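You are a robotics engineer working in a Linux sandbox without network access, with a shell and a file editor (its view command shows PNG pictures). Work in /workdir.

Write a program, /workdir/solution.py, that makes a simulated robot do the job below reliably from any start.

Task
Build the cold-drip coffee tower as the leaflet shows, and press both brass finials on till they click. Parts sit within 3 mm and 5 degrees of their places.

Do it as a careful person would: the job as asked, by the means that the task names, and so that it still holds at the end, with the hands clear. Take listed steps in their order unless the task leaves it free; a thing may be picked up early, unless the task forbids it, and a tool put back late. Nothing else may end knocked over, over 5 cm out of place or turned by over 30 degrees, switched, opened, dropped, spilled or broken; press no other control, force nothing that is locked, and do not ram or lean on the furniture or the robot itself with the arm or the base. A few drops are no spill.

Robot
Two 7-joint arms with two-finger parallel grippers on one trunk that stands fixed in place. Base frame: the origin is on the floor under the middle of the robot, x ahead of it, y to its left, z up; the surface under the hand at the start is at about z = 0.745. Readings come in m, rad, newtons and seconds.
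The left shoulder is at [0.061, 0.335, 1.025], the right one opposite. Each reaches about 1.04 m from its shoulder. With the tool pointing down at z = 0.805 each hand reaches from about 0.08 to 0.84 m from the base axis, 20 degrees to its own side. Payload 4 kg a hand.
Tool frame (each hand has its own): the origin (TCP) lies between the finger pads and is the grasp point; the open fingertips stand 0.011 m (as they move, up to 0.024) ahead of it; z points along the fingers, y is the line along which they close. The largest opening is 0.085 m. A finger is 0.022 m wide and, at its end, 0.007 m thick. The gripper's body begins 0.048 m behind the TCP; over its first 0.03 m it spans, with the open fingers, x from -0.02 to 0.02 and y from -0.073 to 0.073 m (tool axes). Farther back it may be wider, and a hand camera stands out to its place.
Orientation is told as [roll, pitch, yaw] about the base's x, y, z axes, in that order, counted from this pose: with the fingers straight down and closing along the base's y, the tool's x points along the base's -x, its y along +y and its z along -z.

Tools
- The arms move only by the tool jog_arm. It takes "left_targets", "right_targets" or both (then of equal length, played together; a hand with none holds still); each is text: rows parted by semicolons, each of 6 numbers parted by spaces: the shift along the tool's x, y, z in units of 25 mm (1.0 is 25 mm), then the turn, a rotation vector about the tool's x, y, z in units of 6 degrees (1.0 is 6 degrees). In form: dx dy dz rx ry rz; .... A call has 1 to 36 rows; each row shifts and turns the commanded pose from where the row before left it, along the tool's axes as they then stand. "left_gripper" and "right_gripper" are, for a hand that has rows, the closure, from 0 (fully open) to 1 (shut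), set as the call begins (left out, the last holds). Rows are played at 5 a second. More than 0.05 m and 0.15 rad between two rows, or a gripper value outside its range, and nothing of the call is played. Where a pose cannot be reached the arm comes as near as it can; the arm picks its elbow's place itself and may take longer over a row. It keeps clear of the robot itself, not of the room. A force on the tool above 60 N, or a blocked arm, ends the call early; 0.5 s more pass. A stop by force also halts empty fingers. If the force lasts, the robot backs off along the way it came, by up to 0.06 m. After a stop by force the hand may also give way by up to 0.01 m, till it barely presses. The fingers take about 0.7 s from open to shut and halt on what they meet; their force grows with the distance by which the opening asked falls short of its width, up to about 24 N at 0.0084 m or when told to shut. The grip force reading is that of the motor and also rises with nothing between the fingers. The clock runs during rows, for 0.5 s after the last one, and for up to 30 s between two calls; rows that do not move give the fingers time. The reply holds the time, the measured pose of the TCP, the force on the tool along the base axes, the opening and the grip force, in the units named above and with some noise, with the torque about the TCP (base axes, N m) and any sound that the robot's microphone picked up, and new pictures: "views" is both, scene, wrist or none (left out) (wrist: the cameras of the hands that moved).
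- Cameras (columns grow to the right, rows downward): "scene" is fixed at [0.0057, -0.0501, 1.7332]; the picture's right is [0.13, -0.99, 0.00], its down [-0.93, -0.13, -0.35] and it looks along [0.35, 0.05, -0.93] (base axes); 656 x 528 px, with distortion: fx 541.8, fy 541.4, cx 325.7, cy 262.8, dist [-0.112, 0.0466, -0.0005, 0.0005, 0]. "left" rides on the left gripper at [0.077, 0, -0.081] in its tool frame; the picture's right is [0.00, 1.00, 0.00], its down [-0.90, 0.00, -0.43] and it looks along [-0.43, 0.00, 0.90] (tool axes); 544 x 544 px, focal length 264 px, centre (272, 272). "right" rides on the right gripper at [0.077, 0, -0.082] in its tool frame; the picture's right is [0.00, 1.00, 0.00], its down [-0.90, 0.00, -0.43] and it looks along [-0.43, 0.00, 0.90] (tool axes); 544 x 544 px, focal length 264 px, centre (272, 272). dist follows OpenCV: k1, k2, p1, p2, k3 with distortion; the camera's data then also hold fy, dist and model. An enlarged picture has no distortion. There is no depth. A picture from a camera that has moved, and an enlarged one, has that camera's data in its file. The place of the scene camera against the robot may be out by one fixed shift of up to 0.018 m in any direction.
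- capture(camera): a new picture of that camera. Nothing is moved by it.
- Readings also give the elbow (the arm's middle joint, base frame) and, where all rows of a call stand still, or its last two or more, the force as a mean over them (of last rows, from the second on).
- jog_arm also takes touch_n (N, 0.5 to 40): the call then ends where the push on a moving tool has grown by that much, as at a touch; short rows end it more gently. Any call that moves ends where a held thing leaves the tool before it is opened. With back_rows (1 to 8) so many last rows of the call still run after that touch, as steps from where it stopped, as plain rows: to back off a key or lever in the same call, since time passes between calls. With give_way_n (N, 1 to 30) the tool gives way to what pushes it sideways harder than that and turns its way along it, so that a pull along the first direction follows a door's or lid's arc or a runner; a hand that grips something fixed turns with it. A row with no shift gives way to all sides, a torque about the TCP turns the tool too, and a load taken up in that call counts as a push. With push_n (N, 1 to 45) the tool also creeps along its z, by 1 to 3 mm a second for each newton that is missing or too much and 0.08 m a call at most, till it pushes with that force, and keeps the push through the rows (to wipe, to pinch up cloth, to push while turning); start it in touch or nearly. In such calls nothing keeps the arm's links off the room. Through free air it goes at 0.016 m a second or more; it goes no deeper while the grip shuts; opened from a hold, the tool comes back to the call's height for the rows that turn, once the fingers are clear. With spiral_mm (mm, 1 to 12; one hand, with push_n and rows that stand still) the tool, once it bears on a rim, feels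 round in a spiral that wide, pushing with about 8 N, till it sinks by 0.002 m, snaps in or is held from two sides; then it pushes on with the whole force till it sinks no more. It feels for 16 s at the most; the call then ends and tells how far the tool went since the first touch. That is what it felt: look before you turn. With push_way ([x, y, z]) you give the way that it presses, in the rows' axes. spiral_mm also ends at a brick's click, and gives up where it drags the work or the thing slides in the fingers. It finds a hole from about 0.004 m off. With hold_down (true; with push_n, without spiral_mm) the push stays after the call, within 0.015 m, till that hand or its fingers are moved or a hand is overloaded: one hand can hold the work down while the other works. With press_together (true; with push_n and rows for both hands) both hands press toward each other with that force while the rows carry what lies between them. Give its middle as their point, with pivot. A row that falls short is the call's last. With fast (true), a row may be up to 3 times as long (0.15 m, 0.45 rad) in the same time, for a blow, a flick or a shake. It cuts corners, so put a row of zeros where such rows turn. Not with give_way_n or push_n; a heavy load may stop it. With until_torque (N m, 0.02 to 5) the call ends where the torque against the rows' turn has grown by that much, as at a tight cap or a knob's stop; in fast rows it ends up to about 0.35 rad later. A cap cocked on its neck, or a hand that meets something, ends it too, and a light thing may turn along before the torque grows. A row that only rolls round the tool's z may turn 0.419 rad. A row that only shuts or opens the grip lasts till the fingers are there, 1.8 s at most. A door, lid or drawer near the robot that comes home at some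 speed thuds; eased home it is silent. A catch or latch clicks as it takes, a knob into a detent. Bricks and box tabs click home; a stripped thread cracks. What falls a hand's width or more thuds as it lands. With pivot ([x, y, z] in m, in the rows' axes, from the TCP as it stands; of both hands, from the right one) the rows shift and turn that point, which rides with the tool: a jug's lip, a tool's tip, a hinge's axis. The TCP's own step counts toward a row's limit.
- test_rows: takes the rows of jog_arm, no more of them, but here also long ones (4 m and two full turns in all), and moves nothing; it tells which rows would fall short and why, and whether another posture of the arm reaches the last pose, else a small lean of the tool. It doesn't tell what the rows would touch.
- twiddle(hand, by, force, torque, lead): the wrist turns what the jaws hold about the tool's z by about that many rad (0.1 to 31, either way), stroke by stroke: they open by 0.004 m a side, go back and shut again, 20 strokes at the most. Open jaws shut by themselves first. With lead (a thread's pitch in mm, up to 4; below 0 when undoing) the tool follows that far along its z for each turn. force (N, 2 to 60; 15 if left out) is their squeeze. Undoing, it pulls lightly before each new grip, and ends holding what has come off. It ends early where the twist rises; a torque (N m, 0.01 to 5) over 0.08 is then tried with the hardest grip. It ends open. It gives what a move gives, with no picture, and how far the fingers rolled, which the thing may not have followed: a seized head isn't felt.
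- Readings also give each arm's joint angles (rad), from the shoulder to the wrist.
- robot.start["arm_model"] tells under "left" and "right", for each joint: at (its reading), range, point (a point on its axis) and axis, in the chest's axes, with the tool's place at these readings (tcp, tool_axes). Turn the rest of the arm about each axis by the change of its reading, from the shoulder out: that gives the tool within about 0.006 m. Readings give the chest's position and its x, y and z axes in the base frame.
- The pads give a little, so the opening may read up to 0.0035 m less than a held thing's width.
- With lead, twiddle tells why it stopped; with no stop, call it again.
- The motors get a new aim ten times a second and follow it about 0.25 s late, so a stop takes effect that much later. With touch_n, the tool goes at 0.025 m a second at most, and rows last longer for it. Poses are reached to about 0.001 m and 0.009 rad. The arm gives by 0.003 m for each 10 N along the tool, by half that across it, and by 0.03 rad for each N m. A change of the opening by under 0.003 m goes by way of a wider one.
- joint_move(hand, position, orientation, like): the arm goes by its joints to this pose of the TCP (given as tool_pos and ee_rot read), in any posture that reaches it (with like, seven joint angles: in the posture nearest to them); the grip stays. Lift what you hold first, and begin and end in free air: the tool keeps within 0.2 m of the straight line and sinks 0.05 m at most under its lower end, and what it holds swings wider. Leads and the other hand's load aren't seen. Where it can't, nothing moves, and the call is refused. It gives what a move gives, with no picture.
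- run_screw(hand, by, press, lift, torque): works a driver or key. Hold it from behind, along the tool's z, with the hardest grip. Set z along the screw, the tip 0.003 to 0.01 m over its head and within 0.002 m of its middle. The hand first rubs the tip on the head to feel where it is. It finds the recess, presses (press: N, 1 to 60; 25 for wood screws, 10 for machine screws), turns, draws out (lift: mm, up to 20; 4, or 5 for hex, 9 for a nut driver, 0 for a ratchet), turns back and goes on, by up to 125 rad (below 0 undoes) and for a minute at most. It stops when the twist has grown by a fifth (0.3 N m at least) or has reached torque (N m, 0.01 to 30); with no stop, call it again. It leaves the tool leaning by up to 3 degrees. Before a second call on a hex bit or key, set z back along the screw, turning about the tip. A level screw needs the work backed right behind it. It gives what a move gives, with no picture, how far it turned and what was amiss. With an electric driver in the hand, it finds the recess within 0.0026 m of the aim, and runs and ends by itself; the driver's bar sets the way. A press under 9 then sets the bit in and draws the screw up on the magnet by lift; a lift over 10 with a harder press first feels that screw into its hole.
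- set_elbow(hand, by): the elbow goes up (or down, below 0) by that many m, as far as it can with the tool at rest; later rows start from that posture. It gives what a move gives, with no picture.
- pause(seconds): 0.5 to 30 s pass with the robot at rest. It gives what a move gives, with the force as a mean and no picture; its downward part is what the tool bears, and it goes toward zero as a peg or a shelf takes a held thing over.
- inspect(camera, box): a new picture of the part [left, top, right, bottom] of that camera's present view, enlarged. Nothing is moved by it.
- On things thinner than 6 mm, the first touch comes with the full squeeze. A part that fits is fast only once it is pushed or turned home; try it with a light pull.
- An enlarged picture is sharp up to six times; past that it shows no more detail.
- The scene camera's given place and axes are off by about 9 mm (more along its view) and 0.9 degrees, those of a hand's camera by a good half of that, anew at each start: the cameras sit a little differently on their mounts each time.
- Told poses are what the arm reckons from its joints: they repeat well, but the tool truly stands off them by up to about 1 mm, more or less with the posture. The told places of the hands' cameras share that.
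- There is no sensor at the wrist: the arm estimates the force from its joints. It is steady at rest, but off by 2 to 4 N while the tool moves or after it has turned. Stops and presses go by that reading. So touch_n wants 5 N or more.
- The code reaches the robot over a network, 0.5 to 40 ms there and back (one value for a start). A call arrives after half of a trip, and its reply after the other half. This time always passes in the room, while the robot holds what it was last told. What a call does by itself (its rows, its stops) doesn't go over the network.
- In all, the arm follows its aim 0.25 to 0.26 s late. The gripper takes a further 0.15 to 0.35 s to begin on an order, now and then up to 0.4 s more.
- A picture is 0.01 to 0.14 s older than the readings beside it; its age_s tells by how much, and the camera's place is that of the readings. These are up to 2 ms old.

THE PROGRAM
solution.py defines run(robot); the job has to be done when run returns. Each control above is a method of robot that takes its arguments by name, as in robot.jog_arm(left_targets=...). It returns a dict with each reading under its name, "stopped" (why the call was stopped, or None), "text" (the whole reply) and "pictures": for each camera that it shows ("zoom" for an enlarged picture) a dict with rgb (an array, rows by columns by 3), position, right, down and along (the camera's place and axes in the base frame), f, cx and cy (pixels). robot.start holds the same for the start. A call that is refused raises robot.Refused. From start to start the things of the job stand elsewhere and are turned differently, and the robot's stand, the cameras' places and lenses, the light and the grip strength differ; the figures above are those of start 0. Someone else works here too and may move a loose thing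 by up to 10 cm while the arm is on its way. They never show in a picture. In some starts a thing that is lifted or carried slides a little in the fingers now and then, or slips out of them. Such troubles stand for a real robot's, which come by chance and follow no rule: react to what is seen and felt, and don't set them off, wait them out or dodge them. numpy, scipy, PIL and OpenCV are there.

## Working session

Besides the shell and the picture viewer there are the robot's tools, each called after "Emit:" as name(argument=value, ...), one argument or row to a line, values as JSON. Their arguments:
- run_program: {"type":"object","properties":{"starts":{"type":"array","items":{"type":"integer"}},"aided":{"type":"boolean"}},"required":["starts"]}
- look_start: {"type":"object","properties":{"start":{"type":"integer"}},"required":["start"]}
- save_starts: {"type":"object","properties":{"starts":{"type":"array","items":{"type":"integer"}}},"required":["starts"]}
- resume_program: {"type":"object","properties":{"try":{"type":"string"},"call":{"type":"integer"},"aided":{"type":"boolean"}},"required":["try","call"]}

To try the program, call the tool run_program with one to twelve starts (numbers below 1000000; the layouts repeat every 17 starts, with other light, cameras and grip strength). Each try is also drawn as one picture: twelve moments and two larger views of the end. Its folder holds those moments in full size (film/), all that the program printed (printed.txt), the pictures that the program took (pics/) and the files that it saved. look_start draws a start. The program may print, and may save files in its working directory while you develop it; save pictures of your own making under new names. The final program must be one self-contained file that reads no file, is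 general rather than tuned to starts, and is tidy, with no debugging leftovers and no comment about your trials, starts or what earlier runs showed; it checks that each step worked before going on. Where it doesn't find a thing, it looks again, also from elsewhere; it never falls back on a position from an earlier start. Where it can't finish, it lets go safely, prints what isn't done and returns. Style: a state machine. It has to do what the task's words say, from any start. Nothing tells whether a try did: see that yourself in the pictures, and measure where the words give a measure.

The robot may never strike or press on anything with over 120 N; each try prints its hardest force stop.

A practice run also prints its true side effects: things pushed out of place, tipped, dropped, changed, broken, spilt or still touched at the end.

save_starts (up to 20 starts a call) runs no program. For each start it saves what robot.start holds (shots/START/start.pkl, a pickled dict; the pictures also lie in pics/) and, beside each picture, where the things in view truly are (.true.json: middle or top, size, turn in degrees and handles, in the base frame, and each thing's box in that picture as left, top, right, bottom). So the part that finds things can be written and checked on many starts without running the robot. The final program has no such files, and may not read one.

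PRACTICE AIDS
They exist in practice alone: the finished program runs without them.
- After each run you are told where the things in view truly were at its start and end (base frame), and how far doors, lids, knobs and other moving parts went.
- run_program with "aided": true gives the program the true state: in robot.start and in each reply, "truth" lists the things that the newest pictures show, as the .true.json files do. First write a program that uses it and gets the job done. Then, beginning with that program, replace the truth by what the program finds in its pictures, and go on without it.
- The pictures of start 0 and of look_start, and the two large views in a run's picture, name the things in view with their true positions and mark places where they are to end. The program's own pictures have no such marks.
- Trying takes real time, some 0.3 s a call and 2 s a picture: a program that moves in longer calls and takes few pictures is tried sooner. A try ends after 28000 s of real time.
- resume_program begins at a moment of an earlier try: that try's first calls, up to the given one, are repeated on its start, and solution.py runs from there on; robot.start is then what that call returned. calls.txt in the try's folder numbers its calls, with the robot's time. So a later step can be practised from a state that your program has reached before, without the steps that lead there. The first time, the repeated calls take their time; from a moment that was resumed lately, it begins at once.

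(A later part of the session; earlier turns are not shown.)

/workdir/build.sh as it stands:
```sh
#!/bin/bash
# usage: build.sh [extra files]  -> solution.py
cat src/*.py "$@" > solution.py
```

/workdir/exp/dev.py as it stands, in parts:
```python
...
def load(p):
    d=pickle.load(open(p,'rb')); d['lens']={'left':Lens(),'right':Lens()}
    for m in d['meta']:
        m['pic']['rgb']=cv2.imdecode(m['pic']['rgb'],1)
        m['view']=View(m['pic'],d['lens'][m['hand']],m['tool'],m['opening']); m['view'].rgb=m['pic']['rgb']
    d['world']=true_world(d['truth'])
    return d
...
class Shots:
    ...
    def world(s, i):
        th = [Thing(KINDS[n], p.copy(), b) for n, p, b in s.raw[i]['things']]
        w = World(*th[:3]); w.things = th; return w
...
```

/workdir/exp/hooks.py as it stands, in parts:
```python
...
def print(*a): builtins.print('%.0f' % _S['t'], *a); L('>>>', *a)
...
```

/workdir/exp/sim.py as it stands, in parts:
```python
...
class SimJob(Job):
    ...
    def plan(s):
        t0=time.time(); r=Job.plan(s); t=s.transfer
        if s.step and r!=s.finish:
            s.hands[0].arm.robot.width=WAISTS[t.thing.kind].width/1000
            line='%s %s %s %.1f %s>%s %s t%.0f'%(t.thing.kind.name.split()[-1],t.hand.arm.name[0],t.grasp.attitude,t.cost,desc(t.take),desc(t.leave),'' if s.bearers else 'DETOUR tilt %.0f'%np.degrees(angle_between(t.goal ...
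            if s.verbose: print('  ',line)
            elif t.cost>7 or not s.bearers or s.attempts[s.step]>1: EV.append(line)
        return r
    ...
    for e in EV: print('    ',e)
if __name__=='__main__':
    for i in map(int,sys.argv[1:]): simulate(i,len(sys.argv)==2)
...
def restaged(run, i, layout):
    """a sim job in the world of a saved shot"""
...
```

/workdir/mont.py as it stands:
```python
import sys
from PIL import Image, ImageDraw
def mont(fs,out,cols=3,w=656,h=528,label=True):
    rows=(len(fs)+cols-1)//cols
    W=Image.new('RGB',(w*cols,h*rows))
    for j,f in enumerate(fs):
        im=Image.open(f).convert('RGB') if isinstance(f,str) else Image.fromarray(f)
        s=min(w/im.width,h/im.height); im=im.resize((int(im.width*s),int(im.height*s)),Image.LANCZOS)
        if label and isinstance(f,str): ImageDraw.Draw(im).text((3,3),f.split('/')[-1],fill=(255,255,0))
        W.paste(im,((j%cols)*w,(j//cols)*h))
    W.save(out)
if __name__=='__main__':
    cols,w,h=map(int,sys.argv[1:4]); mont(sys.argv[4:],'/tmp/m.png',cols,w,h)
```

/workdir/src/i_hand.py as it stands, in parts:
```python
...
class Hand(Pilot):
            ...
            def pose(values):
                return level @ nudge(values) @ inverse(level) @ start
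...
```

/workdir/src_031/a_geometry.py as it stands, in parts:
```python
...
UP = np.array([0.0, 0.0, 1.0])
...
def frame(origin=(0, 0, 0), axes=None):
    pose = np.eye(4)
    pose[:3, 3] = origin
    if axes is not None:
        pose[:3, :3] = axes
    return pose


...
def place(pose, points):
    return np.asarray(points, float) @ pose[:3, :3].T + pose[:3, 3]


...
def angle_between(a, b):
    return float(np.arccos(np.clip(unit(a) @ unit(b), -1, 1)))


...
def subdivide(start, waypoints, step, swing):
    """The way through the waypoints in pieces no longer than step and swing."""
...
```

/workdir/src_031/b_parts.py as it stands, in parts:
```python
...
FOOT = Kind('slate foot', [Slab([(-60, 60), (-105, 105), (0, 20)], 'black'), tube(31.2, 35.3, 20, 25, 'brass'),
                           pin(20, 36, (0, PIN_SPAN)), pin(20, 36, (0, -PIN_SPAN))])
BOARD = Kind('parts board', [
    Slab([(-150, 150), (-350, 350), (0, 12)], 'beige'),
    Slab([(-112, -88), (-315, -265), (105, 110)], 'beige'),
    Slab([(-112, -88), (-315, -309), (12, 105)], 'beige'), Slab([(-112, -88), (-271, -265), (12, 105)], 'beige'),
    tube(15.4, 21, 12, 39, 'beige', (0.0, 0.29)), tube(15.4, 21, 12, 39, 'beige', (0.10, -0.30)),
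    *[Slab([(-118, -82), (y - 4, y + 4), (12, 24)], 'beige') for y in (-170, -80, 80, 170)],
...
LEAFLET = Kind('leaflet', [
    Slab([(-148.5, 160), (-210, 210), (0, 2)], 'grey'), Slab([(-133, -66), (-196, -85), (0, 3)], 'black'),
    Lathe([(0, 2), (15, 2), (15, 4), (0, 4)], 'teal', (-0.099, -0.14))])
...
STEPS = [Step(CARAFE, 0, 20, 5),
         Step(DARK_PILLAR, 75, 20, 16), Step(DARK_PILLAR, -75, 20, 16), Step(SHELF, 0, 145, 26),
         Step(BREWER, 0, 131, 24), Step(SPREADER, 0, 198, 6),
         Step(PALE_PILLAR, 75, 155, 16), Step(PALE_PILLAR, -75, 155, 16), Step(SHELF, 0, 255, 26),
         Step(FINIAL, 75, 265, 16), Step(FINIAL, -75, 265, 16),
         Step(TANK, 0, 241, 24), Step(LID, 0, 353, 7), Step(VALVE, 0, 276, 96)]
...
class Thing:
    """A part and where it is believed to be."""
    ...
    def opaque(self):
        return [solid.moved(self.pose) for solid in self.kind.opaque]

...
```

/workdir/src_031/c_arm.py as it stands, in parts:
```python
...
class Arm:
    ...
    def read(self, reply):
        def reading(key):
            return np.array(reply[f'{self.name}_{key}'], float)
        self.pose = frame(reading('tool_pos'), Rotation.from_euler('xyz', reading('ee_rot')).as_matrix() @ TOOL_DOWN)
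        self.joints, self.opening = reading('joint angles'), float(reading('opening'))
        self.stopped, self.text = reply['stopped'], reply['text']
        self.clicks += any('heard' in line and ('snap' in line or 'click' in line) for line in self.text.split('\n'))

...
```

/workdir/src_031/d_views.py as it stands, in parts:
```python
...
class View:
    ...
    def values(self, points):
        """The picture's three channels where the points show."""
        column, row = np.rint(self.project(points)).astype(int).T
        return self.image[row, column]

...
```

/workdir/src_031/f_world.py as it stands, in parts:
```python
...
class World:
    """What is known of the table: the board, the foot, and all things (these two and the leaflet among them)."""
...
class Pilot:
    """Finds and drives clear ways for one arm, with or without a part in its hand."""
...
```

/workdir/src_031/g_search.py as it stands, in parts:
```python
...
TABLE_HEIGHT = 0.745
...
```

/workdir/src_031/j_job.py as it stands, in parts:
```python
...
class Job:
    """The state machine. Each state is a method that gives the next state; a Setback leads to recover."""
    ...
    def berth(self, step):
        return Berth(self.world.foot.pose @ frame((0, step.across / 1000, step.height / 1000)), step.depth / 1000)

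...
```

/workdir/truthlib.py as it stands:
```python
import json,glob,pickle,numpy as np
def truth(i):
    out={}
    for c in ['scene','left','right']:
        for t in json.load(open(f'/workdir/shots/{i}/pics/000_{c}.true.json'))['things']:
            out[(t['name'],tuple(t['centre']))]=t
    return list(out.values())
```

```bash
cd /workdir && grep -l "left the tool" runs/*/log.txt | wc -l; for f in $(grep -l "left the tool" runs/0[1-3]*/log.txt); do echo "== $f"; awk '/PLAN/{p=$0} /STOP.*left the tool/{print p; print $0} / found /{if(s)print} /STOP.*left the tool/{s=1}' $f | cut -c1-170 | head -6; done
```

```text
17
== runs/017_start50/log.txt
  451 PLAN 5 drip spreader [0.502, 0.363, 0.77] left (7.5, True) cost 5.6 -74/7 -74/7 bearers 1 cpu 4 call 278
  485    STOP jog_arm stopped in row 6 (left hand): the held thing left the tool; the commanded pose is now the measured one
  854 >>> Setback: it found no way there; nothing moved
 1215 >>> Setback: it found no way there; nothing moved
 1218 >>> Setback: it found no way there; nothing moved
== runs/017_start64/log.txt
  290 PLAN 3 tower shelf [0.284, 0.05, 0.774] right (15.0, True) cost 2.1 90/15 90/14 bearers 2 cpu 3 call 167
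  313    STOP jog_arm stopped in row 6 (right hand): the held thing left the tool; the commanded pose is now the measured one
== runs/022_start23/log.txt
  401 PLAN 5 drip spreader [0.351, 0.25, 0.77] left (7.5, True) cost 6.3 105/7 -89/7 bearers 1 cpu 9 call 235
  440    STOP jog_arm stopped in row 6 (left hand): the held thing left the tool; the commanded pose is now the measured one
  538 PLAN 5 drip spreader [0.351, 0.249, 0.77] left (7.5, True) cost 6.3 105/7 -89/7 bearers 1 cpu 7 call 324
  578    STOP jog_arm stopped in row 6 (left hand): the held thing left the tool; the commanded pose is now the measured one
== runs/023_start34/log.txt
  693 PLAN 9 brass finial [0.567, -0.299, 0.758] right (30.0, True) cost 4.6 120/29 104/29 bearers 2 cpu 33 call 354
  757    STOP jog_arm stopped in row 6 (right hand): the held thing left the tool; the commanded pose is now the measured one
  836   found [('brass finial', [0.566, -0.297, 0.759], 1)]
== runs/024_start39/log.txt
 1070 PLAN 13 drip valve rod [0.285, -0.365, 0.816] right (45.0, False) cost 6.7 135/45 89/44 bearers 2 cpu 11 call 495
 1116    STOP jog_arm stopped in row 8 (right hand): the held thing left the tool; the commanded pose is now the measured one
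 1187   found [('drip valve rod', [0.401, -0.246, 0.765], 86)]
 1187 PLAN 13 drip valve rod [0.401, -0.246, 0.764] right (90.0, False) cost 11.9 139/10 74/89 bearers 2 cpu 3 call 572
 1235    STOP jog_arm stopped in row 6 (right hand): the held thing left the tool; the commanded pose is now the measured one
 1303   found [('drip valve rod', [0.401, -0.247, 0.765], 86)]
== runs/024_start46/log.txt
  313 PLAN 3 tower shelf [0.335, -0.051, 0.774] left (15.0, True) cost 2.0 -89/14 90/14 bearers 2 cpu 6 call 177
  344    STOP jog_arm stopped in row 7 (left hand): the held thing left the tool; the commanded pose is now the measured one
== runs/026_start111/log.txt
  505 PLAN 5 drip spreader [0.33, 0.229, 0.77] left (7.5, True) cost 6.5 -149/7 -89/7 bearers 1 cpu 10 call 305
  538    STOP jog_arm stopped in row 6 (left hand): the held thing left the tool; the commanded pose is now the measured one
  605   found [('drip spreader', [0.346, 0.221, 0.774], 1)]
== runs/028_start111/log.txt
 1371 PLAN 12 tank lid [0.47, -0.413, 0.766] right (15.0, True) cost 5.5 60/15 75/15 bearers 1 cpu 5 call 541
 1399    STOP jog_arm stopped in row 6 (right hand): the held thing left the tool; the commanded pose is now the measured one
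 1465   found [('tank lid', [0.452, -0.399, 0.766], 1)]
== runs/029_start111/log.txt
  584 PLAN 8 tower shelf [0.335, -0.201, 0.774] right (7.5, True) cost 3.0 -89/7 90/7 bearers 2 cpu 1 call 326
  611    STOP jog_arm stopped in row 6 (right hand): the held thing left the tool; the commanded pose is now the measured one
== runs/029_start115/log.txt
  405 PLAN 4 short brew cylinder [0.363, 0.304, 0.782] left (15.0, True) cost 3.7 104/14 -89/15 bearers 1 cpu 4 call 253
  438    STOP jog_arm stopped in row 2 (left hand): the held thing left the tool; the commanded pose is now the measured one
  502   found [('short brew cylinder', [0.307, 0.263, 0.785], 89)]
== runs/029_start23/log.txt
  433 PLAN 5 drip spreader [0.351, 0.251, 0.77] left (7.5, True) cost 6.3 105/7 -104/7 bearers 1 cpu 6 call 250
  471    STOP jog_arm stopped in row 6 (left hand): the held thing left the tool; the commanded pose is now the measured one
  534   found [('drip spreader', [0.351, 0.247, 0.773], 1)]
  534 PLAN 5 drip spreader [0.351, 0.247, 0.774] left (7.5, True) cost 6.2 -150/6 -104/7 bearers 1 cpu 5 call 331
  578    STOP jog_arm stopped in row 6 (left hand): the held thing left the tool; the commanded pose is now the measured one
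  640   found [('drip spreader', [0.35, 0.247, 0.774], 1)]
== runs/029_start34/log.txt
  403 PLAN 3 tower shelf [0.285, 0.1, 0.774] right (15.0, True) cost 2.0 89/15 89/14 bearers 2 cpu 2 call 249
  435    STOP jog_arm stopped in row 6 (right hand): the held thing left the tool; the commanded pose is now the measured one
  517 PLAN 3 tower shelf [0.287, 0.1, 0.774] right (15.0, True) cost 2.0 89/15 89/14 bearers 2 cpu 2 call 339
  542    STOP jog_arm stopped in row 6 (right hand): the held thing left the tool; the commanded pose is now the measured one
  619   found [('tower shelf', [0.294, 0.1, 0.775], 1)]
 1177 PLAN 13 drip valve rod [0.284, -0.316, 0.816] right (45.0, False) cost 6.7 150/44 89/44 bearers 2 cpu 5 call 712
== runs/029_start39/log.txt
  744 PLAN 9 brass finial [0.482, -0.447, 0.758] right (15.0, True) cost 4.9 90/15 89/14 bearers 2 cpu 7 call 428
  779    STOP jog_arm stopped in row 6 (right hand): the held thing left the tool; the commanded pose is now the measured one
  843   found [('brass finial', [0.5, -0.459, 0.754], 91)]
== runs/030_start121/log.txt
  355 PLAN 4 short brew cylinder [0.318, 0.276, 0.794] left (45.0, False) cost 3.8 -179/44 -89/45 bearers 1 cpu 5 call 220
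  392    STOP jog_arm stopped in row 6 (left hand): the held thing left the tool; the commanded pose is now the measured one
  459   found [('short brew cylinder', [0.316, 0.333, 0.783], 109)]
 1012   found [('tall water tank', [0.456, -0.265, 0.788], 90)]
== runs/030_start123/log.txt
  301 PLAN 4 short brew cylinder [0.621, 0.264, 0.794] left (45.0, True) cost 2.2 45/45 -89/45 bearers 1 cpu 2 call 178
  326    STOP jog_arm stopped in row 6 (left hand): the held thing left the tool; the commanded pose is now the measured one
  388   found [('short brew cylinder', [0.578, 0.278, 0.785], 89)]
  462 PLAN 5 drip spreader [0.691, 0.422, 0.758] left (15.0, True) cost 5.7 -44/14 -14/14 bearers 1 cpu 3 call 279
  491    STOP jog_arm stopped in row 6 (left hand): the held thing left the tool; the commanded pose is now the measured one
  556   found [('drip spreader', [0.709, 0.213, 0.772], 1)]
== runs/030_start125/log.txt
  344 PLAN 4 short brew cylinder [0.419, 0.166, 0.794] left (30.0, True) cost 2.6 -105/30 -90/30 bearers 1 cpu 3 call 204
  380    STOP jog_arm stopped in row 8 (left hand): the held thing left the tool; the commanded pose is now the measured one
  444   found [('short brew cylinder', [0.388, 0.179, 0.784], 90)]
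  920   found [('brass finial', [0.503, -0.498, 0.76], 3)]
== runs/032_start135/log.txt
  788 PLAN 11 tall water tank [0.381, -0.454, 0.775] right (82.5, True) cost 11.2 95/7 120/82 bearers 1 cpu 4 call 444
  832    STOP jog_arm stopped in row 6 (right hand): the held thing left the tool; the commanded pose is now the measured one
  900   found []
  993   found []
 1099   found []
 1197   found []
```

```bash
cd /workdir && cat > /tmp/e.py <<'E'
import sys
sys.argv,args=sys.argv[:1],sys.argv[1:]
exec(open('/workdir/exp/sim.py').read().replace("if __name__=='__main__':","if False:"))
j,S=restaged('032_start135',91,16); j.verbose=True
_d=Pilot.drive
def d(s,route,then=()):
    if s.load is not None:
        way=subdivide(s.arm.aim,route,0.035,0.12)
        print('route of',len(way),'board',s.world.board.pose[:3,3])
        for p in [s.arm.aim,*way]:
            q=p@s.hold; print('   ',place(q,s.load.kind.middle).round(3).tolist(),'tilt %.0f'%np.degrees(angle_between(q[:3,2],UP)),'axis',q[:3,2].round(2))
    return _d(s,route,then)
Pilot.drive=d
state=j.plan
while state and STEPS[11] not in j.done:
    j.now=getattr(state,'func',state).__name__; state=state()
E
OMP_NUM_THREADS=1 timeout 300 python3 /tmp/e.py; python3 mont.py 2 656 528 runs/032_start135/film/00_0s.png runs/032_start135/film/07_845s.png
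```

```text
   tank r (82.5, True) 11.2 95/7>120/82  t2
route of 44 board [0.38 0.02 0.74]
    [0.381, -0.454, 0.815] tilt 90 axis [ 0.1 -1.   0. ]
    [0.381, -0.454, 0.849] tilt 90 axis [ 0.1 -1.   0. ]
    [0.381, -0.454, 0.883] tilt 90 axis [ 0.1 -1.   0. ]
    [0.381, -0.454, 0.918] tilt 90 axis [ 0.1 -1.   0. ]
    [0.381, -0.454, 0.952] tilt 90 axis [ 0.1 -1.   0. ]
    [0.381, -0.454, 0.986] tilt 90 axis [ 0.1 -1.   0. ]
    [0.381, -0.454, 1.021] tilt 90 axis [ 0.1 -1.   0. ]
    [0.381, -0.454, 1.055] tilt 90 axis [ 0.1 -1.   0. ]
    [0.381, -0.454, 1.089] tilt 90 axis [ 0.1 -1.   0. ]
    [0.381, -0.454, 1.123] tilt 90 axis [ 0.1 -1.   0. ]
    [0.381, -0.454, 1.158] tilt 90 axis [ 0.1 -1.   0. ]
    [0.384, -0.445, 1.157] tilt 88 axis [ 0.2  -0.98  0.04]
    [0.387, -0.435, 1.156] tilt 86 axis [ 0.29 -0.95  0.07]
    [0.39, -0.426, 1.156] tilt 84 axis [ 0.39 -0.92  0.11]
    [0.393, -0.416, 1.155] tilt 81 axis [ 0.47 -0.87  0.15]
    [0.396, -0.407, 1.154] tilt 79 axis [ 0.55 -0.81  0.2 ]
    [0.399, -0.398, 1.154] tilt 76 axis [ 0.63 -0.74  0.24]
    [0.402, -0.389, 1.153] tilt 74 axis [ 0.69 -0.67  0.28]
    [0.406, -0.38, 1.152] tilt 71 axis [ 0.74 -0.59  0.32]
    [0.41, -0.372, 1.151] tilt 69 axis [ 0.79 -0.5   0.37]
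    [0.414, -0.363, 1.151] tilt 66 axis [ 0.82 -0.4   0.41]
    [0.418, -0.354, 1.15] tilt 64 axis [ 0.84 -0.3   0.44]
    [0.422, -0.346, 1.15] tilt 61 axis [ 0.85 -0.2   0.48]
    [0.427, -0.337, 1.149] tilt 59 axis [ 0.85 -0.1   0.51]
    [0.432, -0.329, 1.149] tilt 57 axis [0.84 0.   0.54]
    [0.433, -0.311, 1.148] tilt 55 axis [0.82 0.05 0.57]
    [0.433, -0.293, 1.148] tilt 53 axis [0.79 0.1  0.6 ]
    [0.434, -0.274, 1.148] tilt 51 axis [0.76 0.15 0.63]
    [0.435, -0.256, 1.147] tilt 49 axis [0.73 0.18 0.66]
    [0.436, -0.238, 1.147] tilt 46 axis [0.69 0.22 0.7 ]
    [0.437, -0.219, 1.147] tilt 43 axis [0.64 0.25 0.73]
    [0.438, -0.201, 1.146] tilt 40 axis [0.59 0.27 0.76]
    [0.439, -0.182, 1.146] tilt 37 axis [0.54 0.28 0.79]
    [0.439, -0.164, 1.146] tilt 34 axis [0.49 0.29 0.83]
    [0.44, -0.145, 1.146] tilt 31 axis [0.43 0.29 0.86]
    [0.441, -0.126, 1.146] tilt 28 axis [0.38 0.28 0.88]
    [0.442, -0.107, 1.146] tilt 25 axis [0.32 0.27 0.91]
    [0.442, -0.089, 1.146] tilt 21 axis [0.27 0.25 0.93]
    [0.443, -0.07, 1.146] tilt 18 axis [0.21 0.22 0.95]
    [0.443, -0.051, 1.146] tilt 14 axis [0.16 0.18 0.97]
    [0.444, -0.032, 1.146] tilt 11 axis [0.12 0.15 0.98]
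    [0.444, -0.013, 1.146] tilt 7 axis [0.07 0.1  0.99]
    [0.445, 0.006, 1.146] tilt 4 axis [0.03 0.05 1.  ]
    [0.445, 0.025, 1.146] tilt 0 axis [ 0. -0.  1.]
    [0.445, 0.025, 1.146] tilt 0 axis [ 0. -0.  1.]
```

```bash
cd /workdir
ls runs/031_start136/pics | sed -n 70,125p | tr '\n' ' '; echo; awk '{printf "%s:%s:%s ", $1,$2,substr($4,1,4)}' runs/031_start136/calls.txt | tr ' ' '\n' | sed -n 385,500p | tr '\n' ' '; ls runs/031_start136/film; grep -n "def find_fixtures" -A32 src/g_search.py; grep -n "def calibrate" -A36 src/g_search.py
```

```text
138_zoom.png 149_zoom.json 149_zoom.png 152_zoom.json 152_zoom.png 161_zoom.json 161_zoom.png 169_zoom.json 169_zoom.png 175_zoom.json 175_zoom.png 176_zoom.json 176_zoom.png 180_zoom.json 180_zoom.png 194_zoom.json 194_zoom.png 196_zoom.json 196_zoom.png 202_zoom.json 202_zoom.png 215_zoom.json 215_zoom.png 216_zoom.json 216_zoom.png 220_zoom.json 220_zoom.png 227_zoom.json 227_zoom.png 229_zoom.json 229_zoom.png 235_zoom.json 235_zoom.png 246_zoom.json 246_zoom.png 247_zoom.json 247_zoom.png 251_zoom.json 251_zoom.png 259_zoom.json 259_zoom.png 262_zoom.json 262_zoom.png 267_zoom.json 267_zoom.png 279_zoom.json 279_zoom.png 280_zoom.json 280_zoom.png 285_zoom.json 285_zoom.png 298_zoom.json 298_zoom.png 300_zoom.json 300_zoom.png 306_zoom.json 
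385:697.9:jog_ 386:699.4:join 387:700.9:jog_ 388:701.2:test 389:703.0:jog_ 390:704.7:jog_ 391:706.9:jog_ 392:706.9:insp 393:707.4:insp 394:710.3:jog_ 395:710.4:test 396:712.1:jog_ 397:713.3:jog_ 398:713.3:insp 399:719.5:jog_ 400:721.4:jog_ 401:723.1:jog_ 402:725.3:test 403:727.1:jog_ 404:729.0:jog_ 405:731.5:jog_ 406:733.8:jog_ 407:733.8:insp 408:736.3:jog_ 409:736.3:insp 410:738.1:jog_ 411:743.9:jog_ 412:744.8:jog_ 413:746.6:jog_ 414:748.5:jog_ 415:748.5:insp 416:760.6:jog_ 417:761.0:test 418:762.7:jog_ 419:764.5:jog_ 420:766.2:jog_ 421:768.0:jog_ 422:768.0:insp 423:768.6:insp 424:771.4:jog_ 425:771.6:test 426:773.4:jog_ 427:774.7:jog_ 428:774.7:insp 429:780.6:jog_ 430:782.8:jog_ 431:784.5:jog_ 432:784.8:test 433:786.6:jog_ 434:788.6:jog_ 435:791.9:jog_ 436:792.0:test 437:794.0:jog_ 438:794.2:test 439:795.9:jog_ 440:797.9:jog_ 441:799.2:jog_ 442:799.2:insp 443:799.4:test 444:802.0:jog_ 445:802.0:insp 446:802.1:test 447:803.8:jog_ 448:805.4:jog_ 449:805.5:test 450:807.3:jog_ 451:809.2:jog_ 452:809.3:insp 453:809.5:test 454:811.6:jog_ 455:811.7:insp 456:816.0:test 457:817.8:jog_ 458:819.4:jog_ 459:820.6:join 460:820.7:test 461:822.5:jog_ 462:822.5:insp 463:822.8:test 464:824.9:jog_ 465:825.0:test 466:826.8:jog_ 467:828.6:jog_ 468:830.4:jog_ 469:830.4:insp 470:830.6:test 471:832.7:jog_ 472:834.9:jog_ 473:835.0:insp 474:835.2:test 475:837.0:jog_ 476:838.7:jog_ 477:838.7:insp 478:838.9:test 479:840.6:jog_ 480:842.2:jog_ 481:844.0:join 482:844.2:test 483:845.9:jog_ 484:846.0:insp 485:846.2:test 486:848.0:jog_ 487:848.0:insp 488:848.3:test 489:850.2:jog_ 490:850.2:insp 491:850.5:test 492:852.3:jog_ 493:854.0:jog_ 494:854.1:insp 495:884.1:test 496:885.8:jog_ 497:887.4:jog_ 498:887.6:test 499:889.4:jog_ 500:891.4:jog_ 00_0s.png
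01_43s.png
02_90s.png
03_159s.png
04_226s.png
05_350s.png
06_488s.png
07_789s.png
08_931s.png
09_1089s.png
10_1353s.png
11_1602s.png
34:def find_fixtures(views):
35-    """A world that holds the foot, the board under it and the leaflet."""
36-    clues = [Clues(view, 0.01) for view in views]
37-    yaws = np.array([turn(UP * angle * DEG) for angle in range(-32, 33, 4)])
38-    middles = grid((0.3, 0.85), (-0.35, 0.35), 0.008) + UP * (TABLE_HEIGHT + 0.012) + FOOT.middle
39-    foot, on_foot = find_fixture(FOOT, yaws, middles, views, clues)
40-    board = Thing(BOARD, foot.pose @ frame((-0.06, 0, -0.012)))
41-    refit(board, views, foot.opaque(), (0.02, 0.02, 0.001), (0.001, 0.001, 0.05), narrowing(0.008, 0.002))
42-    middles = grid((0.1, 0.5), (-0.55, 0.55), 0.01) + (*foot.pose[:2, 3], TABLE_HEIGHT + 0.1485 * np.sin(LEAFLET_SLOPE))
43-    leaflet, on_leaflet = find_fixture(LEAFLET, yaws @ turn((0, -LEAFLET_SLOPE, 0)), middles, views, clues)
44-    if min(on_foot.merit, on_leaflet.merit) < 0:
45-        raise Setback('the foot and the leaflet are not both in sight')
46-    return World(board, foot, leaflet)
47-
48-
49-def calibrate(lens, views, world):
50-    """Finds from views of the foot how the camera is turned about the fingers; gives the foot's pose in them."""
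51-    level = frame((*world.foot.pose[:2, 3], TABLE_HEIGHT + 0.012), turn(UP * turn_of(world.foot.pose[:3, :3])))
52-    fingers = frame(place(inverse(views[0].told @ lens.seat) @ views[0].tool, (0.011, 0, 0)))
53-
54-    def seat(values):
55-        return lens.seat @ fingers @ frame(axes=turn(values[6:])) @ inverse(fingers)
56-    values, support = fit(FOOT, views, lambda values, view: inverse(view.told @ seat(values)) @ level @ nudge(values),
57-                          [0.01, 0.01, 0.0005, 1e-4, 1e-4, 0.03] + [0.008] * 3, narrowing(0.012, 0.001))
58-    lens.seat = seat(values)
59-    points = place(world.board.pose, grid((-0.14, 0.14), (-0.34, 0.34), 0.01) + UP * 0.012)
60-    lens.tint = np.median(np.vstack([view.values(points[view.shows(view.project(points))]) for view in views]), 0)
61-    return level @ nudge(values), support
62-
63-
64-def anchor(view, things, blockers=(), reaches=(0.004, 0.003, 0.002, 0.001, 0.0006), shift=0.0012, swing=0.005):
65-    """Takes up the arm's small error at this posture, so that the things stand in the view where they are known to."""
66-    camera = view.pose
49:def calibrate(lens, views, world):
50-    """Finds from views of the foot how the camera is turned about the fingers; gives the foot's pose in them."""
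51-    level = frame((*world.foot.pose[:2, 3], TABLE_HEIGHT + 0.012), turn(UP * turn_of(world.foot.pose[:3, :3])))
52-    fingers = frame(place(inverse(views[0].told @ lens.seat) @ views[0].tool, (0.011, 0, 0)))
53-
54-    def seat(values):
55-        return lens.seat @ fingers @ frame(axes=turn(values[6:])) @ inverse(fingers)
56-    values, support = fit(FOOT, views, lambda values, view: inverse(view.told @ seat(values)) @ level @ nudge(values),
57-                          [0.01, 0.01, 0.0005, 1e-4, 1e-4, 0.03] + [0.008] * 3, narrowing(0.012, 0.001))
58-    lens.seat = seat(values)
59-    points = place(world.board.pose, grid((-0.14, 0.14), (-0.34, 0.34), 0.01) + UP * 0.012)
60-    lens.tint = np.median(np.vstack([view.values(points[view.shows(view.project(points))]) for view in views]), 0)
61-    return level @ nudge(values), support
62-
63-
64-def anchor(view, things, blockers=(), reaches=(0.004, 0.003, 0.002, 0.001, 0.0006), shift=0.0012, swing=0.005):
65-    """Takes up the arm's small error at this posture, so that the things stand in the view where they are known to."""
66-    camera = view.pose
67-    about = frame(camera[:3, 3])
68-
69-    def drift(values):
70-        return about @ nudge(values) @ inverse(about)
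71-    values, _ = fit(things, [view], lambda values, _: inverse(drift(values) @ camera), freedom(shift, swing),
72-                    reaches, blockers)
73-    view.drift = drift(values) @ view.drift
74-
75-
76-def follow_shift(world, views):
77-    """Moves the board and the foot, with what stands on them, to where the views show them, if they were pushed."""
78-    tower = [world.foot, *world.parts(built=True)]
79-    aboard = [thing for thing in world.parts(built=False)
80-              if ground(world, thing.middle()[None])[0] > world.board.pose[2, 3]]
81-    for base, *riders in ([world.board, *tower, *aboard], tower):
82-        seen, blockers = Thing(base.kind, base.pose), world.opaque([base])
83-        refit(seen, views, blockers, (0.03, 0.03, 0.0002), (1e-4, 1e-4, 0.05), narrowing(0.02, 0.002))
84-        gain = judge(seen, views, blockers, 0.002).edges - judge(base, views, blockers, 0.002).edges
85-        if gain > 0.2 and np.any(np.array(gap(seen.pose, base.pose)) > (0.005, 1.5 * DEG)):
```

```bash
cd /workdir && cat > exp/resume10.py <<'E'


# ======== dev: resume with the first ten steps built
_ff = find_fixtures
_built = {}
def find_fixtures(views):
    world = _ff(views)
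    for step in STEPS[:10]:
        _built[step] = Thing(step.kind, world.foot.pose @ frame((0, step.across / 1000, step.height / 1000)), True)
        world.things.append(_built[step])
    return world
_or = Job.orient
def _orient(job):
    r = _or(job)
    for step, thing in _built.items():
        thing.pose = job.berth(step).pose; job.done[step] = thing
    return r
Job.orient = _orient
_pl = Job.plan
Job.plan = lambda job: job.finish if STEPS[10] in job.done or job.setbacks > 2 else _pl(job)
E
./build.sh exp/hooks.py exp/resume10.py
```

```text
(no output)
```

Emit:
resume_program(
  try="031_start136",
  call=437,
  aided=true,
)

```text
start 136: the program ran to its end; ended at 1100 s after 227 calls; force stops 0; side effects: none; picture: runs/033_start136/film.png
truly, at the start (base frame, m): carafe middle [0.507, 0.274, 0.807], turned 99.0 degrees; long dark pillar middle [0.49, 0.195, 0.832], turned -90.0 degrees; short pale pillar middle [0.49, -0.185, 0.82], turned -90.0 degrees; tower shelf middle [0.285, 0.1, 0.774], turned -90.0 degrees; long dark pillar middle [0.49, 0.135, 0.832], turned -90.0 degrees; short pale pillar middle [0.49, -0.245, 0.82], turned -90.0 degrees; tower shelf middle [0.285, -0.15, 0.774], turned -90.0 degrees; short brew cylinder middle [0.365, 0.334, 0.782], turned -126.0 degrees; drip spreader middle [0.371, 0.22, 0.77], turned -117.0 degrees; tall water tank middle [0.559, -0.095, 0.804], turned -85.0 degrees; tank lid middle [0.436, -0.343, 0.766], turned -31.0 degrees; drip valve rod middle [0.285, -0.315, 0.816], turned -90.0 degrees; brass finial middle [0.551, -0.257, 0.757], turned -1.0 degrees; brass finial middle [0.567, -0.297, 0.757], turned 166.0 degrees; drip tower leaflet middle [0.715, 0.208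, 0.878], turned -79.0 degrees; slate foot middle [0.445, -0.025, 0.775], turned -90.0 degrees
truly, at the end (base frame, m): carafe middle [0.445, -0.025, 0.827], turned -125.0 degrees; long dark pillar middle [0.445, -0.1, 0.852], turned -90.0 degrees; short pale pillar middle [0.445, -0.1, 0.975], turned -122.0 degrees; tower shelf middle [0.446, -0.025, 0.907], turned -90.0 degrees; long dark pillar middle [0.445, 0.05, 0.852], turned 134.0 degrees; short pale pillar middle [0.445, 0.05, 0.975], turned -76.0 degrees; tower shelf middle [0.446, -0.025, 1.017], turned -90.0 degrees; short brew cylinder middle [0.446, -0.024, 0.925], turned 24.0 degrees; drip spreader middle [0.445, -0.025, 0.968], turned 49.0 degrees; tall water tank middle [0.559, -0.095, 0.804], turned -85.0 degrees; tank lid middle [0.436, -0.343, 0.766], turned -31.0 degrees; drip valve rod middle [0.285, -0.315, 0.816], turned -90.0 degrees; brass finial middle [0.548, -0.322, 0.756], turned 6.0 degrees; brass finial middle [0.445, 0.05, 1.035], turned 150.0 degrees; drip tower leaflet middle [0.715, 0.208, 0.878], turned -79.0 degrees
810 Setback: the foot and the leaflet are not both in sight
829 Setback: the foot and the leaflet are not both in sight
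933 Setback: the right camera does not show the foot clearly
957 Setback: the foot and the leaflet are not both in sight
1100 Not done: brass finial, tall water tank, tank lid, drip valve rod
```

```bash
cd /workdir && cp solution_031.py solution.py; ls -t runs | head -3; exp/brief.sh 033 | cut -c1-260
```

```text
033_start136
032_start135
032_start136
== 033_start136
 810 >>> Setback: the foot and the leaflet are not both in sight
 810 RECOVER call 14
 829 >>> Setback: the foot and the leaflet are not both in sight
 829 RECOVER call 28
 872 calibrate 0.43 [445.7 -24.9 755.8]
 892 calibrate 0.40 [445. -24.3 755.7]
 911 calibrate 0.52 [444.4 -22. 757.5]
 933 calibrate 0.40 [444.5 -23.3 758.1]
 933 >>> Setback: the right camera does not show the foot clearly
 933 RECOVER call 116
 957 >>> Setback: the foot and the leaflet are not both in sight
 957 RECOVER call 130
 1004 calibrate 0.45 [445.5 -24.6 756.1]
 1027 calibrate 0.41 [444.9 -24.2 756. ]
 1047 calibrate 0.51 [444.6 -22.1 757.8]
 1068 calibrate 0.41 [444.8 -23.7 758.5]
 1068 SURVEY call 220
 1068 search cpu 16 10 ['brass finial', 'tall water tank', 'tank lid'] [('tank lid', [0.436, -0.343, 0.766], 7), ('tall water tank', [0.559, -0.094, 0.804], 0), ('tank lid', [0.436, -0.343, 0.769], 173), ('brass finial', [0.546, -0.324, 0.757], 9), ('brass fin
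 1068 found [('brass finial', [0.546, -0.324, 0.757], 9), ('tall water tank', [0.559, -0.094, 0.804], 0), ('tank lid', [0.436, -0.343, 0.766], 7)]
 1068 weak brass finial [47, 44, 35, 45, 34] 0.44 0.82 0.92
 1100 >>> Not done: brass finial, tall water tank, tank lid, drip valve rod
 1100 END calls 225 shots 52 cpu 66
```

```bash
cd /workdir && cat > exp/resume10.py <<'E'


# ======== dev: resume with the first ten steps built
_built = {}
def find_fixtures(views):
    foot = Thing(FOOT, frame((0.445, -0.025, TABLE_HEIGHT + 0.012)))
    board = Thing(BOARD, foot.pose @ frame((-0.06, 0, -0.012)))
    world = World(board, foot, Thing(LEAFLET, np.array(LEAF)))
    for step in STEPS[:10]:
        _built[step] = Thing(step.kind, world.foot.pose @ frame((0, step.across / 1000, step.height / 1000)), True)
        world.things.append(_built[step])
    return world
_cal = calibrate
def calibrate(lens, views, world):
    global fit
    plain, hide = fit, [s for t in _built.values() for s in t.opaque()]
    fit = lambda *a: plain(*a, hide)
    try: pose, support = _cal(lens, views, world)
    finally: fit = plain
    return pose, 1.0
_or = Job.orient
def _orient(job):
    r = _or(job); job.setbacks = 0
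    for step, thing in _built.items():
        thing.pose = job.berth(step).pose; job.done[step] = thing
    return r
Job.orient = _orient
_pl = Job.plan
Job.plan = lambda job: job.finish if STEPS[10] in job.done or job.setbacks > 2 else _pl(job)
E
python3 - <<'E'
import pickle
raw=pickle.load(open('/workdir/runs/032_start136/shots.pkl','rb'))
print([ (n,p[:3,3].round(4)) for n,p,b in raw[-1]['things'][:3]])
open('/workdir/exp/resume10.py','a').write('LEAF = %r\n'%raw[-1]['things'][2][1].tolist())
E
grep -n "def fit" -A6 src/d_views.py; ./build.sh exp/hooks.py exp/resume10.py
```

```text
[('parts board', array([ 0.3838, -0.0235,  0.7447])), ('slate foot', array([ 0.4444, -0.0239,  0.7572])), ('leaflet', array([0.6889, 0.2043, 0.8778]))]
203:def fit(model, views, relative, spread, reaches, blockers=(), start=None):
204-    """Fits parameters so that the model's edges fall on edges in the views.
205-
206-    relative(parameters, view) is the part's pose in that camera's frame; spread says how far each parameter
207-    may lie from zero. Gives the parameters and the support: the share of the edges that were found in place.
208-    """
209-    spread = np.asarray(spread, float)
```

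Emit:
resume_program(
  try="031_start136",
  call=437,
  aided=true,
)

```text
start 136: the program ran to its end; ended at 1038 s after 145 calls; force stops 0; side effects: none; picture: runs/034_start136/film.png
truly, at the start (base frame, m): carafe middle [0.507, 0.274, 0.807], turned 99.0 degrees; long dark pillar middle [0.49, 0.195, 0.832], turned -90.0 degrees; short pale pillar middle [0.49, -0.185, 0.82], turned -90.0 degrees; tower shelf middle [0.285, 0.1, 0.774], turned -90.0 degrees; long dark pillar middle [0.49, 0.135, 0.832], turned -90.0 degrees; short pale pillar middle [0.49, -0.245, 0.82], turned -90.0 degrees; tower shelf middle [0.285, -0.15, 0.774], turned -90.0 degrees; short brew cylinder middle [0.365, 0.334, 0.782], turned -126.0 degrees; drip spreader middle [0.371, 0.22, 0.77], turned -117.0 degrees; tall water tank middle [0.559, -0.095, 0.804], turned -85.0 degrees; tank lid middle [0.436, -0.343, 0.766], turned -31.0 degrees; drip valve rod middle [0.285, -0.315, 0.816], turned -90.0 degrees; brass finial middle [0.551, -0.257, 0.757], turned -1.0 degrees; brass finial middle [0.567, -0.297, 0.757], turned 166.0 degrees; drip tower leaflet middle [0.715, 0.208, 0.878], turned -79.0 degrees; slate foot middle [0.445, -0.025, 0.775], turned -90.0 degrees
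truly, at the end (base frame, m): carafe middle [0.445, -0.025, 0.827], turned -125.0 degrees; long dark pillar middle [0.445, -0.1, 0.852], turned -90.0 degrees; short pale pillar middle [0.446, -0.099, 0.975], turned -122.0 degrees; tower shelf middle [0.446, -0.025, 0.907], turned -90.0 degrees; long dark pillar middle [0.445, 0.05, 0.852], turned 134.0 degrees; short pale pillar middle [0.445, 0.05, 0.975], turned -76.0 degrees; tower shelf middle [0.446, -0.025, 1.017], turned -90.0 degrees; short brew cylinder middle [0.446, -0.024, 0.925], turned 24.0 degrees; drip spreader middle [0.445, -0.025, 0.968], turned 49.0 degrees; tall water tank middle [0.559, -0.095, 0.804], turned -85.0 degrees; tank lid middle [0.436, -0.343, 0.766], turned -31.0 degrees; drip valve rod middle [0.285, -0.315, 0.816], turned -90.0 degrees; brass finial middle [0.446, -0.099, 1.035], turned 9.0 degrees; brass finial middle [0.445, 0.05, 1.035], turned 150.0 degrees; drip tower leaflet middle [0.715, 0.208, 0.878], turned -79.0 degrees
1038 Not done: tall water tank, tank lid, drip valve rod
```

```bash
cd /workdir && cp solution_031.py solution.py; cut -c1-260 runs/034*/log.txt
```

```text
    0 WAKE call 0
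  800 ORIENT call 6
  827   calibrate 0.62 [445.8 -25.5 756.3]
  850   calibrate 0.64 [445.1 -24.4 756.3]
  871   calibrate 0.73 [444.  -21.5 757.3]
  892   calibrate 0.67 [444.5 -23.1 758. ]
  892 SURVEY call 84
  892   search cpu 14 10 ['brass finial', 'tall water tank', 'tank lid'] [('tank lid', [0.436, -0.343, 0.765], 3), ('tall water tank', [0.559, -0.094, 0.804], 0), ('brass finial', [0.546, -0.322, 0.755], 88), ('tank lid', [0.435, -0.343, 0.774], 177), ('brass 
  892   found [('brass finial', [0.546, -0.322, 0.755], 88), ('tall water tank', [0.559, -0.094, 0.804], 0), ('tank lid', [0.436, -0.343, 0.765], 3)]
  892 PLAN 10 brass finial [0.546, -0.322, 0.756] right (20, False, 'ends') cost 10.0 -170/30 180/9 bearers 0 cpu 31 call 84
  931   identify #21 0.45 tilt 91
  931   confirm True [ 2.  -0.2 -0.5] err [-0.2 -0.6 -0.6] tilt 90/90
  942   identify #22 0.47 tilt 90
  942   confirm True [ 2.5 -0.1  0. ] err [ 0.3 -0.5 -0.1] tilt 90/90
  955   gauge #23 slid [ 0.5 -0.6  0.4] 0.1 deg drift [-0.  0.  0.] trim [0. 0.] to go [ -1.2  -1.5 -70.8] err [-1.6  0.6  1.8] tilt 90/90
  959   gauge #24 slid [ 0.1 -0.5 -0. ] 0.0 deg drift [ 0. -0. -0.] trim [0. 0.] to go [-0.1 -0.  -8.8] err [-0.7  0.1  0.7] tilt 90/90
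  964   down [ 0.  -0.1  1. ] F [0.9 2.6 0.1] open 24.8 
  968 PLAN 10 brass finial [0.603, -0.484, 0.756] right (52.5, True) cost 7.6 -89/37 90/52 bearers 2 cpu 6 call 111
  980   identify #26 0.46 tilt 94
  980   confirm True [ 4.2 -1.6 -0.5] err [-0.6 -1.6 -0.6] tilt 90/90
  992   identify #27 0.45 tilt 90
  992   confirm True [ 4.2 -0.7  0. ] err [-0.6 -0.7 -0.1] tilt 90/90
 1012   gauge #28 slid [-1.5  1.3  0.3] 0.5 deg drift [ 1.   0.3 -2. ] trim [ 0.1 -0.6] to go [  0.3  -1.1 -78.8] err [-1.4  0.9  0.2] tilt 1/2
 1016   gauge #29 slid [-0.2 -0.2  0.4] 0.0 deg drift [ 0.6 -0.7 -1.9] trim [ 0.1 -1.7] to go [  0.7   1.6 -19.8] err [-1.5  1.3  1.3] tilt 0/1
 1024     heard: snap
 1024   down [-0.6  0.9 -0.7] F [3.  0.2 0. ] open 21.5 
 1024 PRESS call 134
 1028   misfit brass finial [30] 0.35 [-0.2  0.2  1.1] 0.3 err [-1.2  0.3 -0.4] tilt 0/0
 1028 FINISH call 138
 1038 >>> Not done: tall water tank, tank lid, drip valve rod
 1038 END calls 143 shots 31 cpu 88
```

```bash
cd /workdir && ./build.sh && python3 -c "import ast;ast.parse(open('solution.py').read())" && awk 'length>120' solution.py | wc -l && grep -nE "open\(|pickle|truth|debug|TODO" solution.py; diff solution.py solution_031.py; python3 -m pyflakes solution.py 2>&1 | head -5; cp solution.py solution_035.py; rm -rf src_035; cp -r src src_035
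```

```text
0
1561,1573d1560
< def end_grasps(kind):
<     """Families of grasps on a finial's two ends, by which one that lies against an edge is moved to free ground."""
<     if kind is not FINIAL:
<         return []
<     families, tip = [], fingertip(kind.height)
<     for lean, above in itertools.product((0, -20, 20), (True, False)):
<         axes = turn((-np.pi / 2, 0, 0)) @ tool_axes(0, lean * DEG, above)
<         families.append([Grasp(frame(kind.middle + axes @ (aside, 0, depth - tip), axes), (lean, above, 'ends'),
<                                5.7 + abs(lean) / 30 + 100 * (abs(aside) - depth))
<                          for depth, aside in itertools.product((0.007, 0.004), (0, -0.004, 0.004))])
<     return families
< 
< 
1598c1585
<     return sorted(filter(None, families + end_grasps(kind)), key=lambda family: family[0].cost)
---
>     return sorted(filter(None, families), key=lambda family: family[0].cost)
1833c1820
<         return -0.005 < self.arm.opening - WAISTS[kind].width / 1000 < 0.004
---
>         return -0.005 < self.arm.opening - WAISTS[kind].width / 1000 < 0.003
1889c1876
<             ways = itertools.product(heights, np.arange(-0.015, 0.016, 0.005), np.arange(-104, 105, 8) * DEG)
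---
>             ways = itertools.product(heights, np.arange(-0.015, 0.016, 0.005), np.arange(-80, 81, 8) * DEG)
python3.13: No module named pyflakes
```

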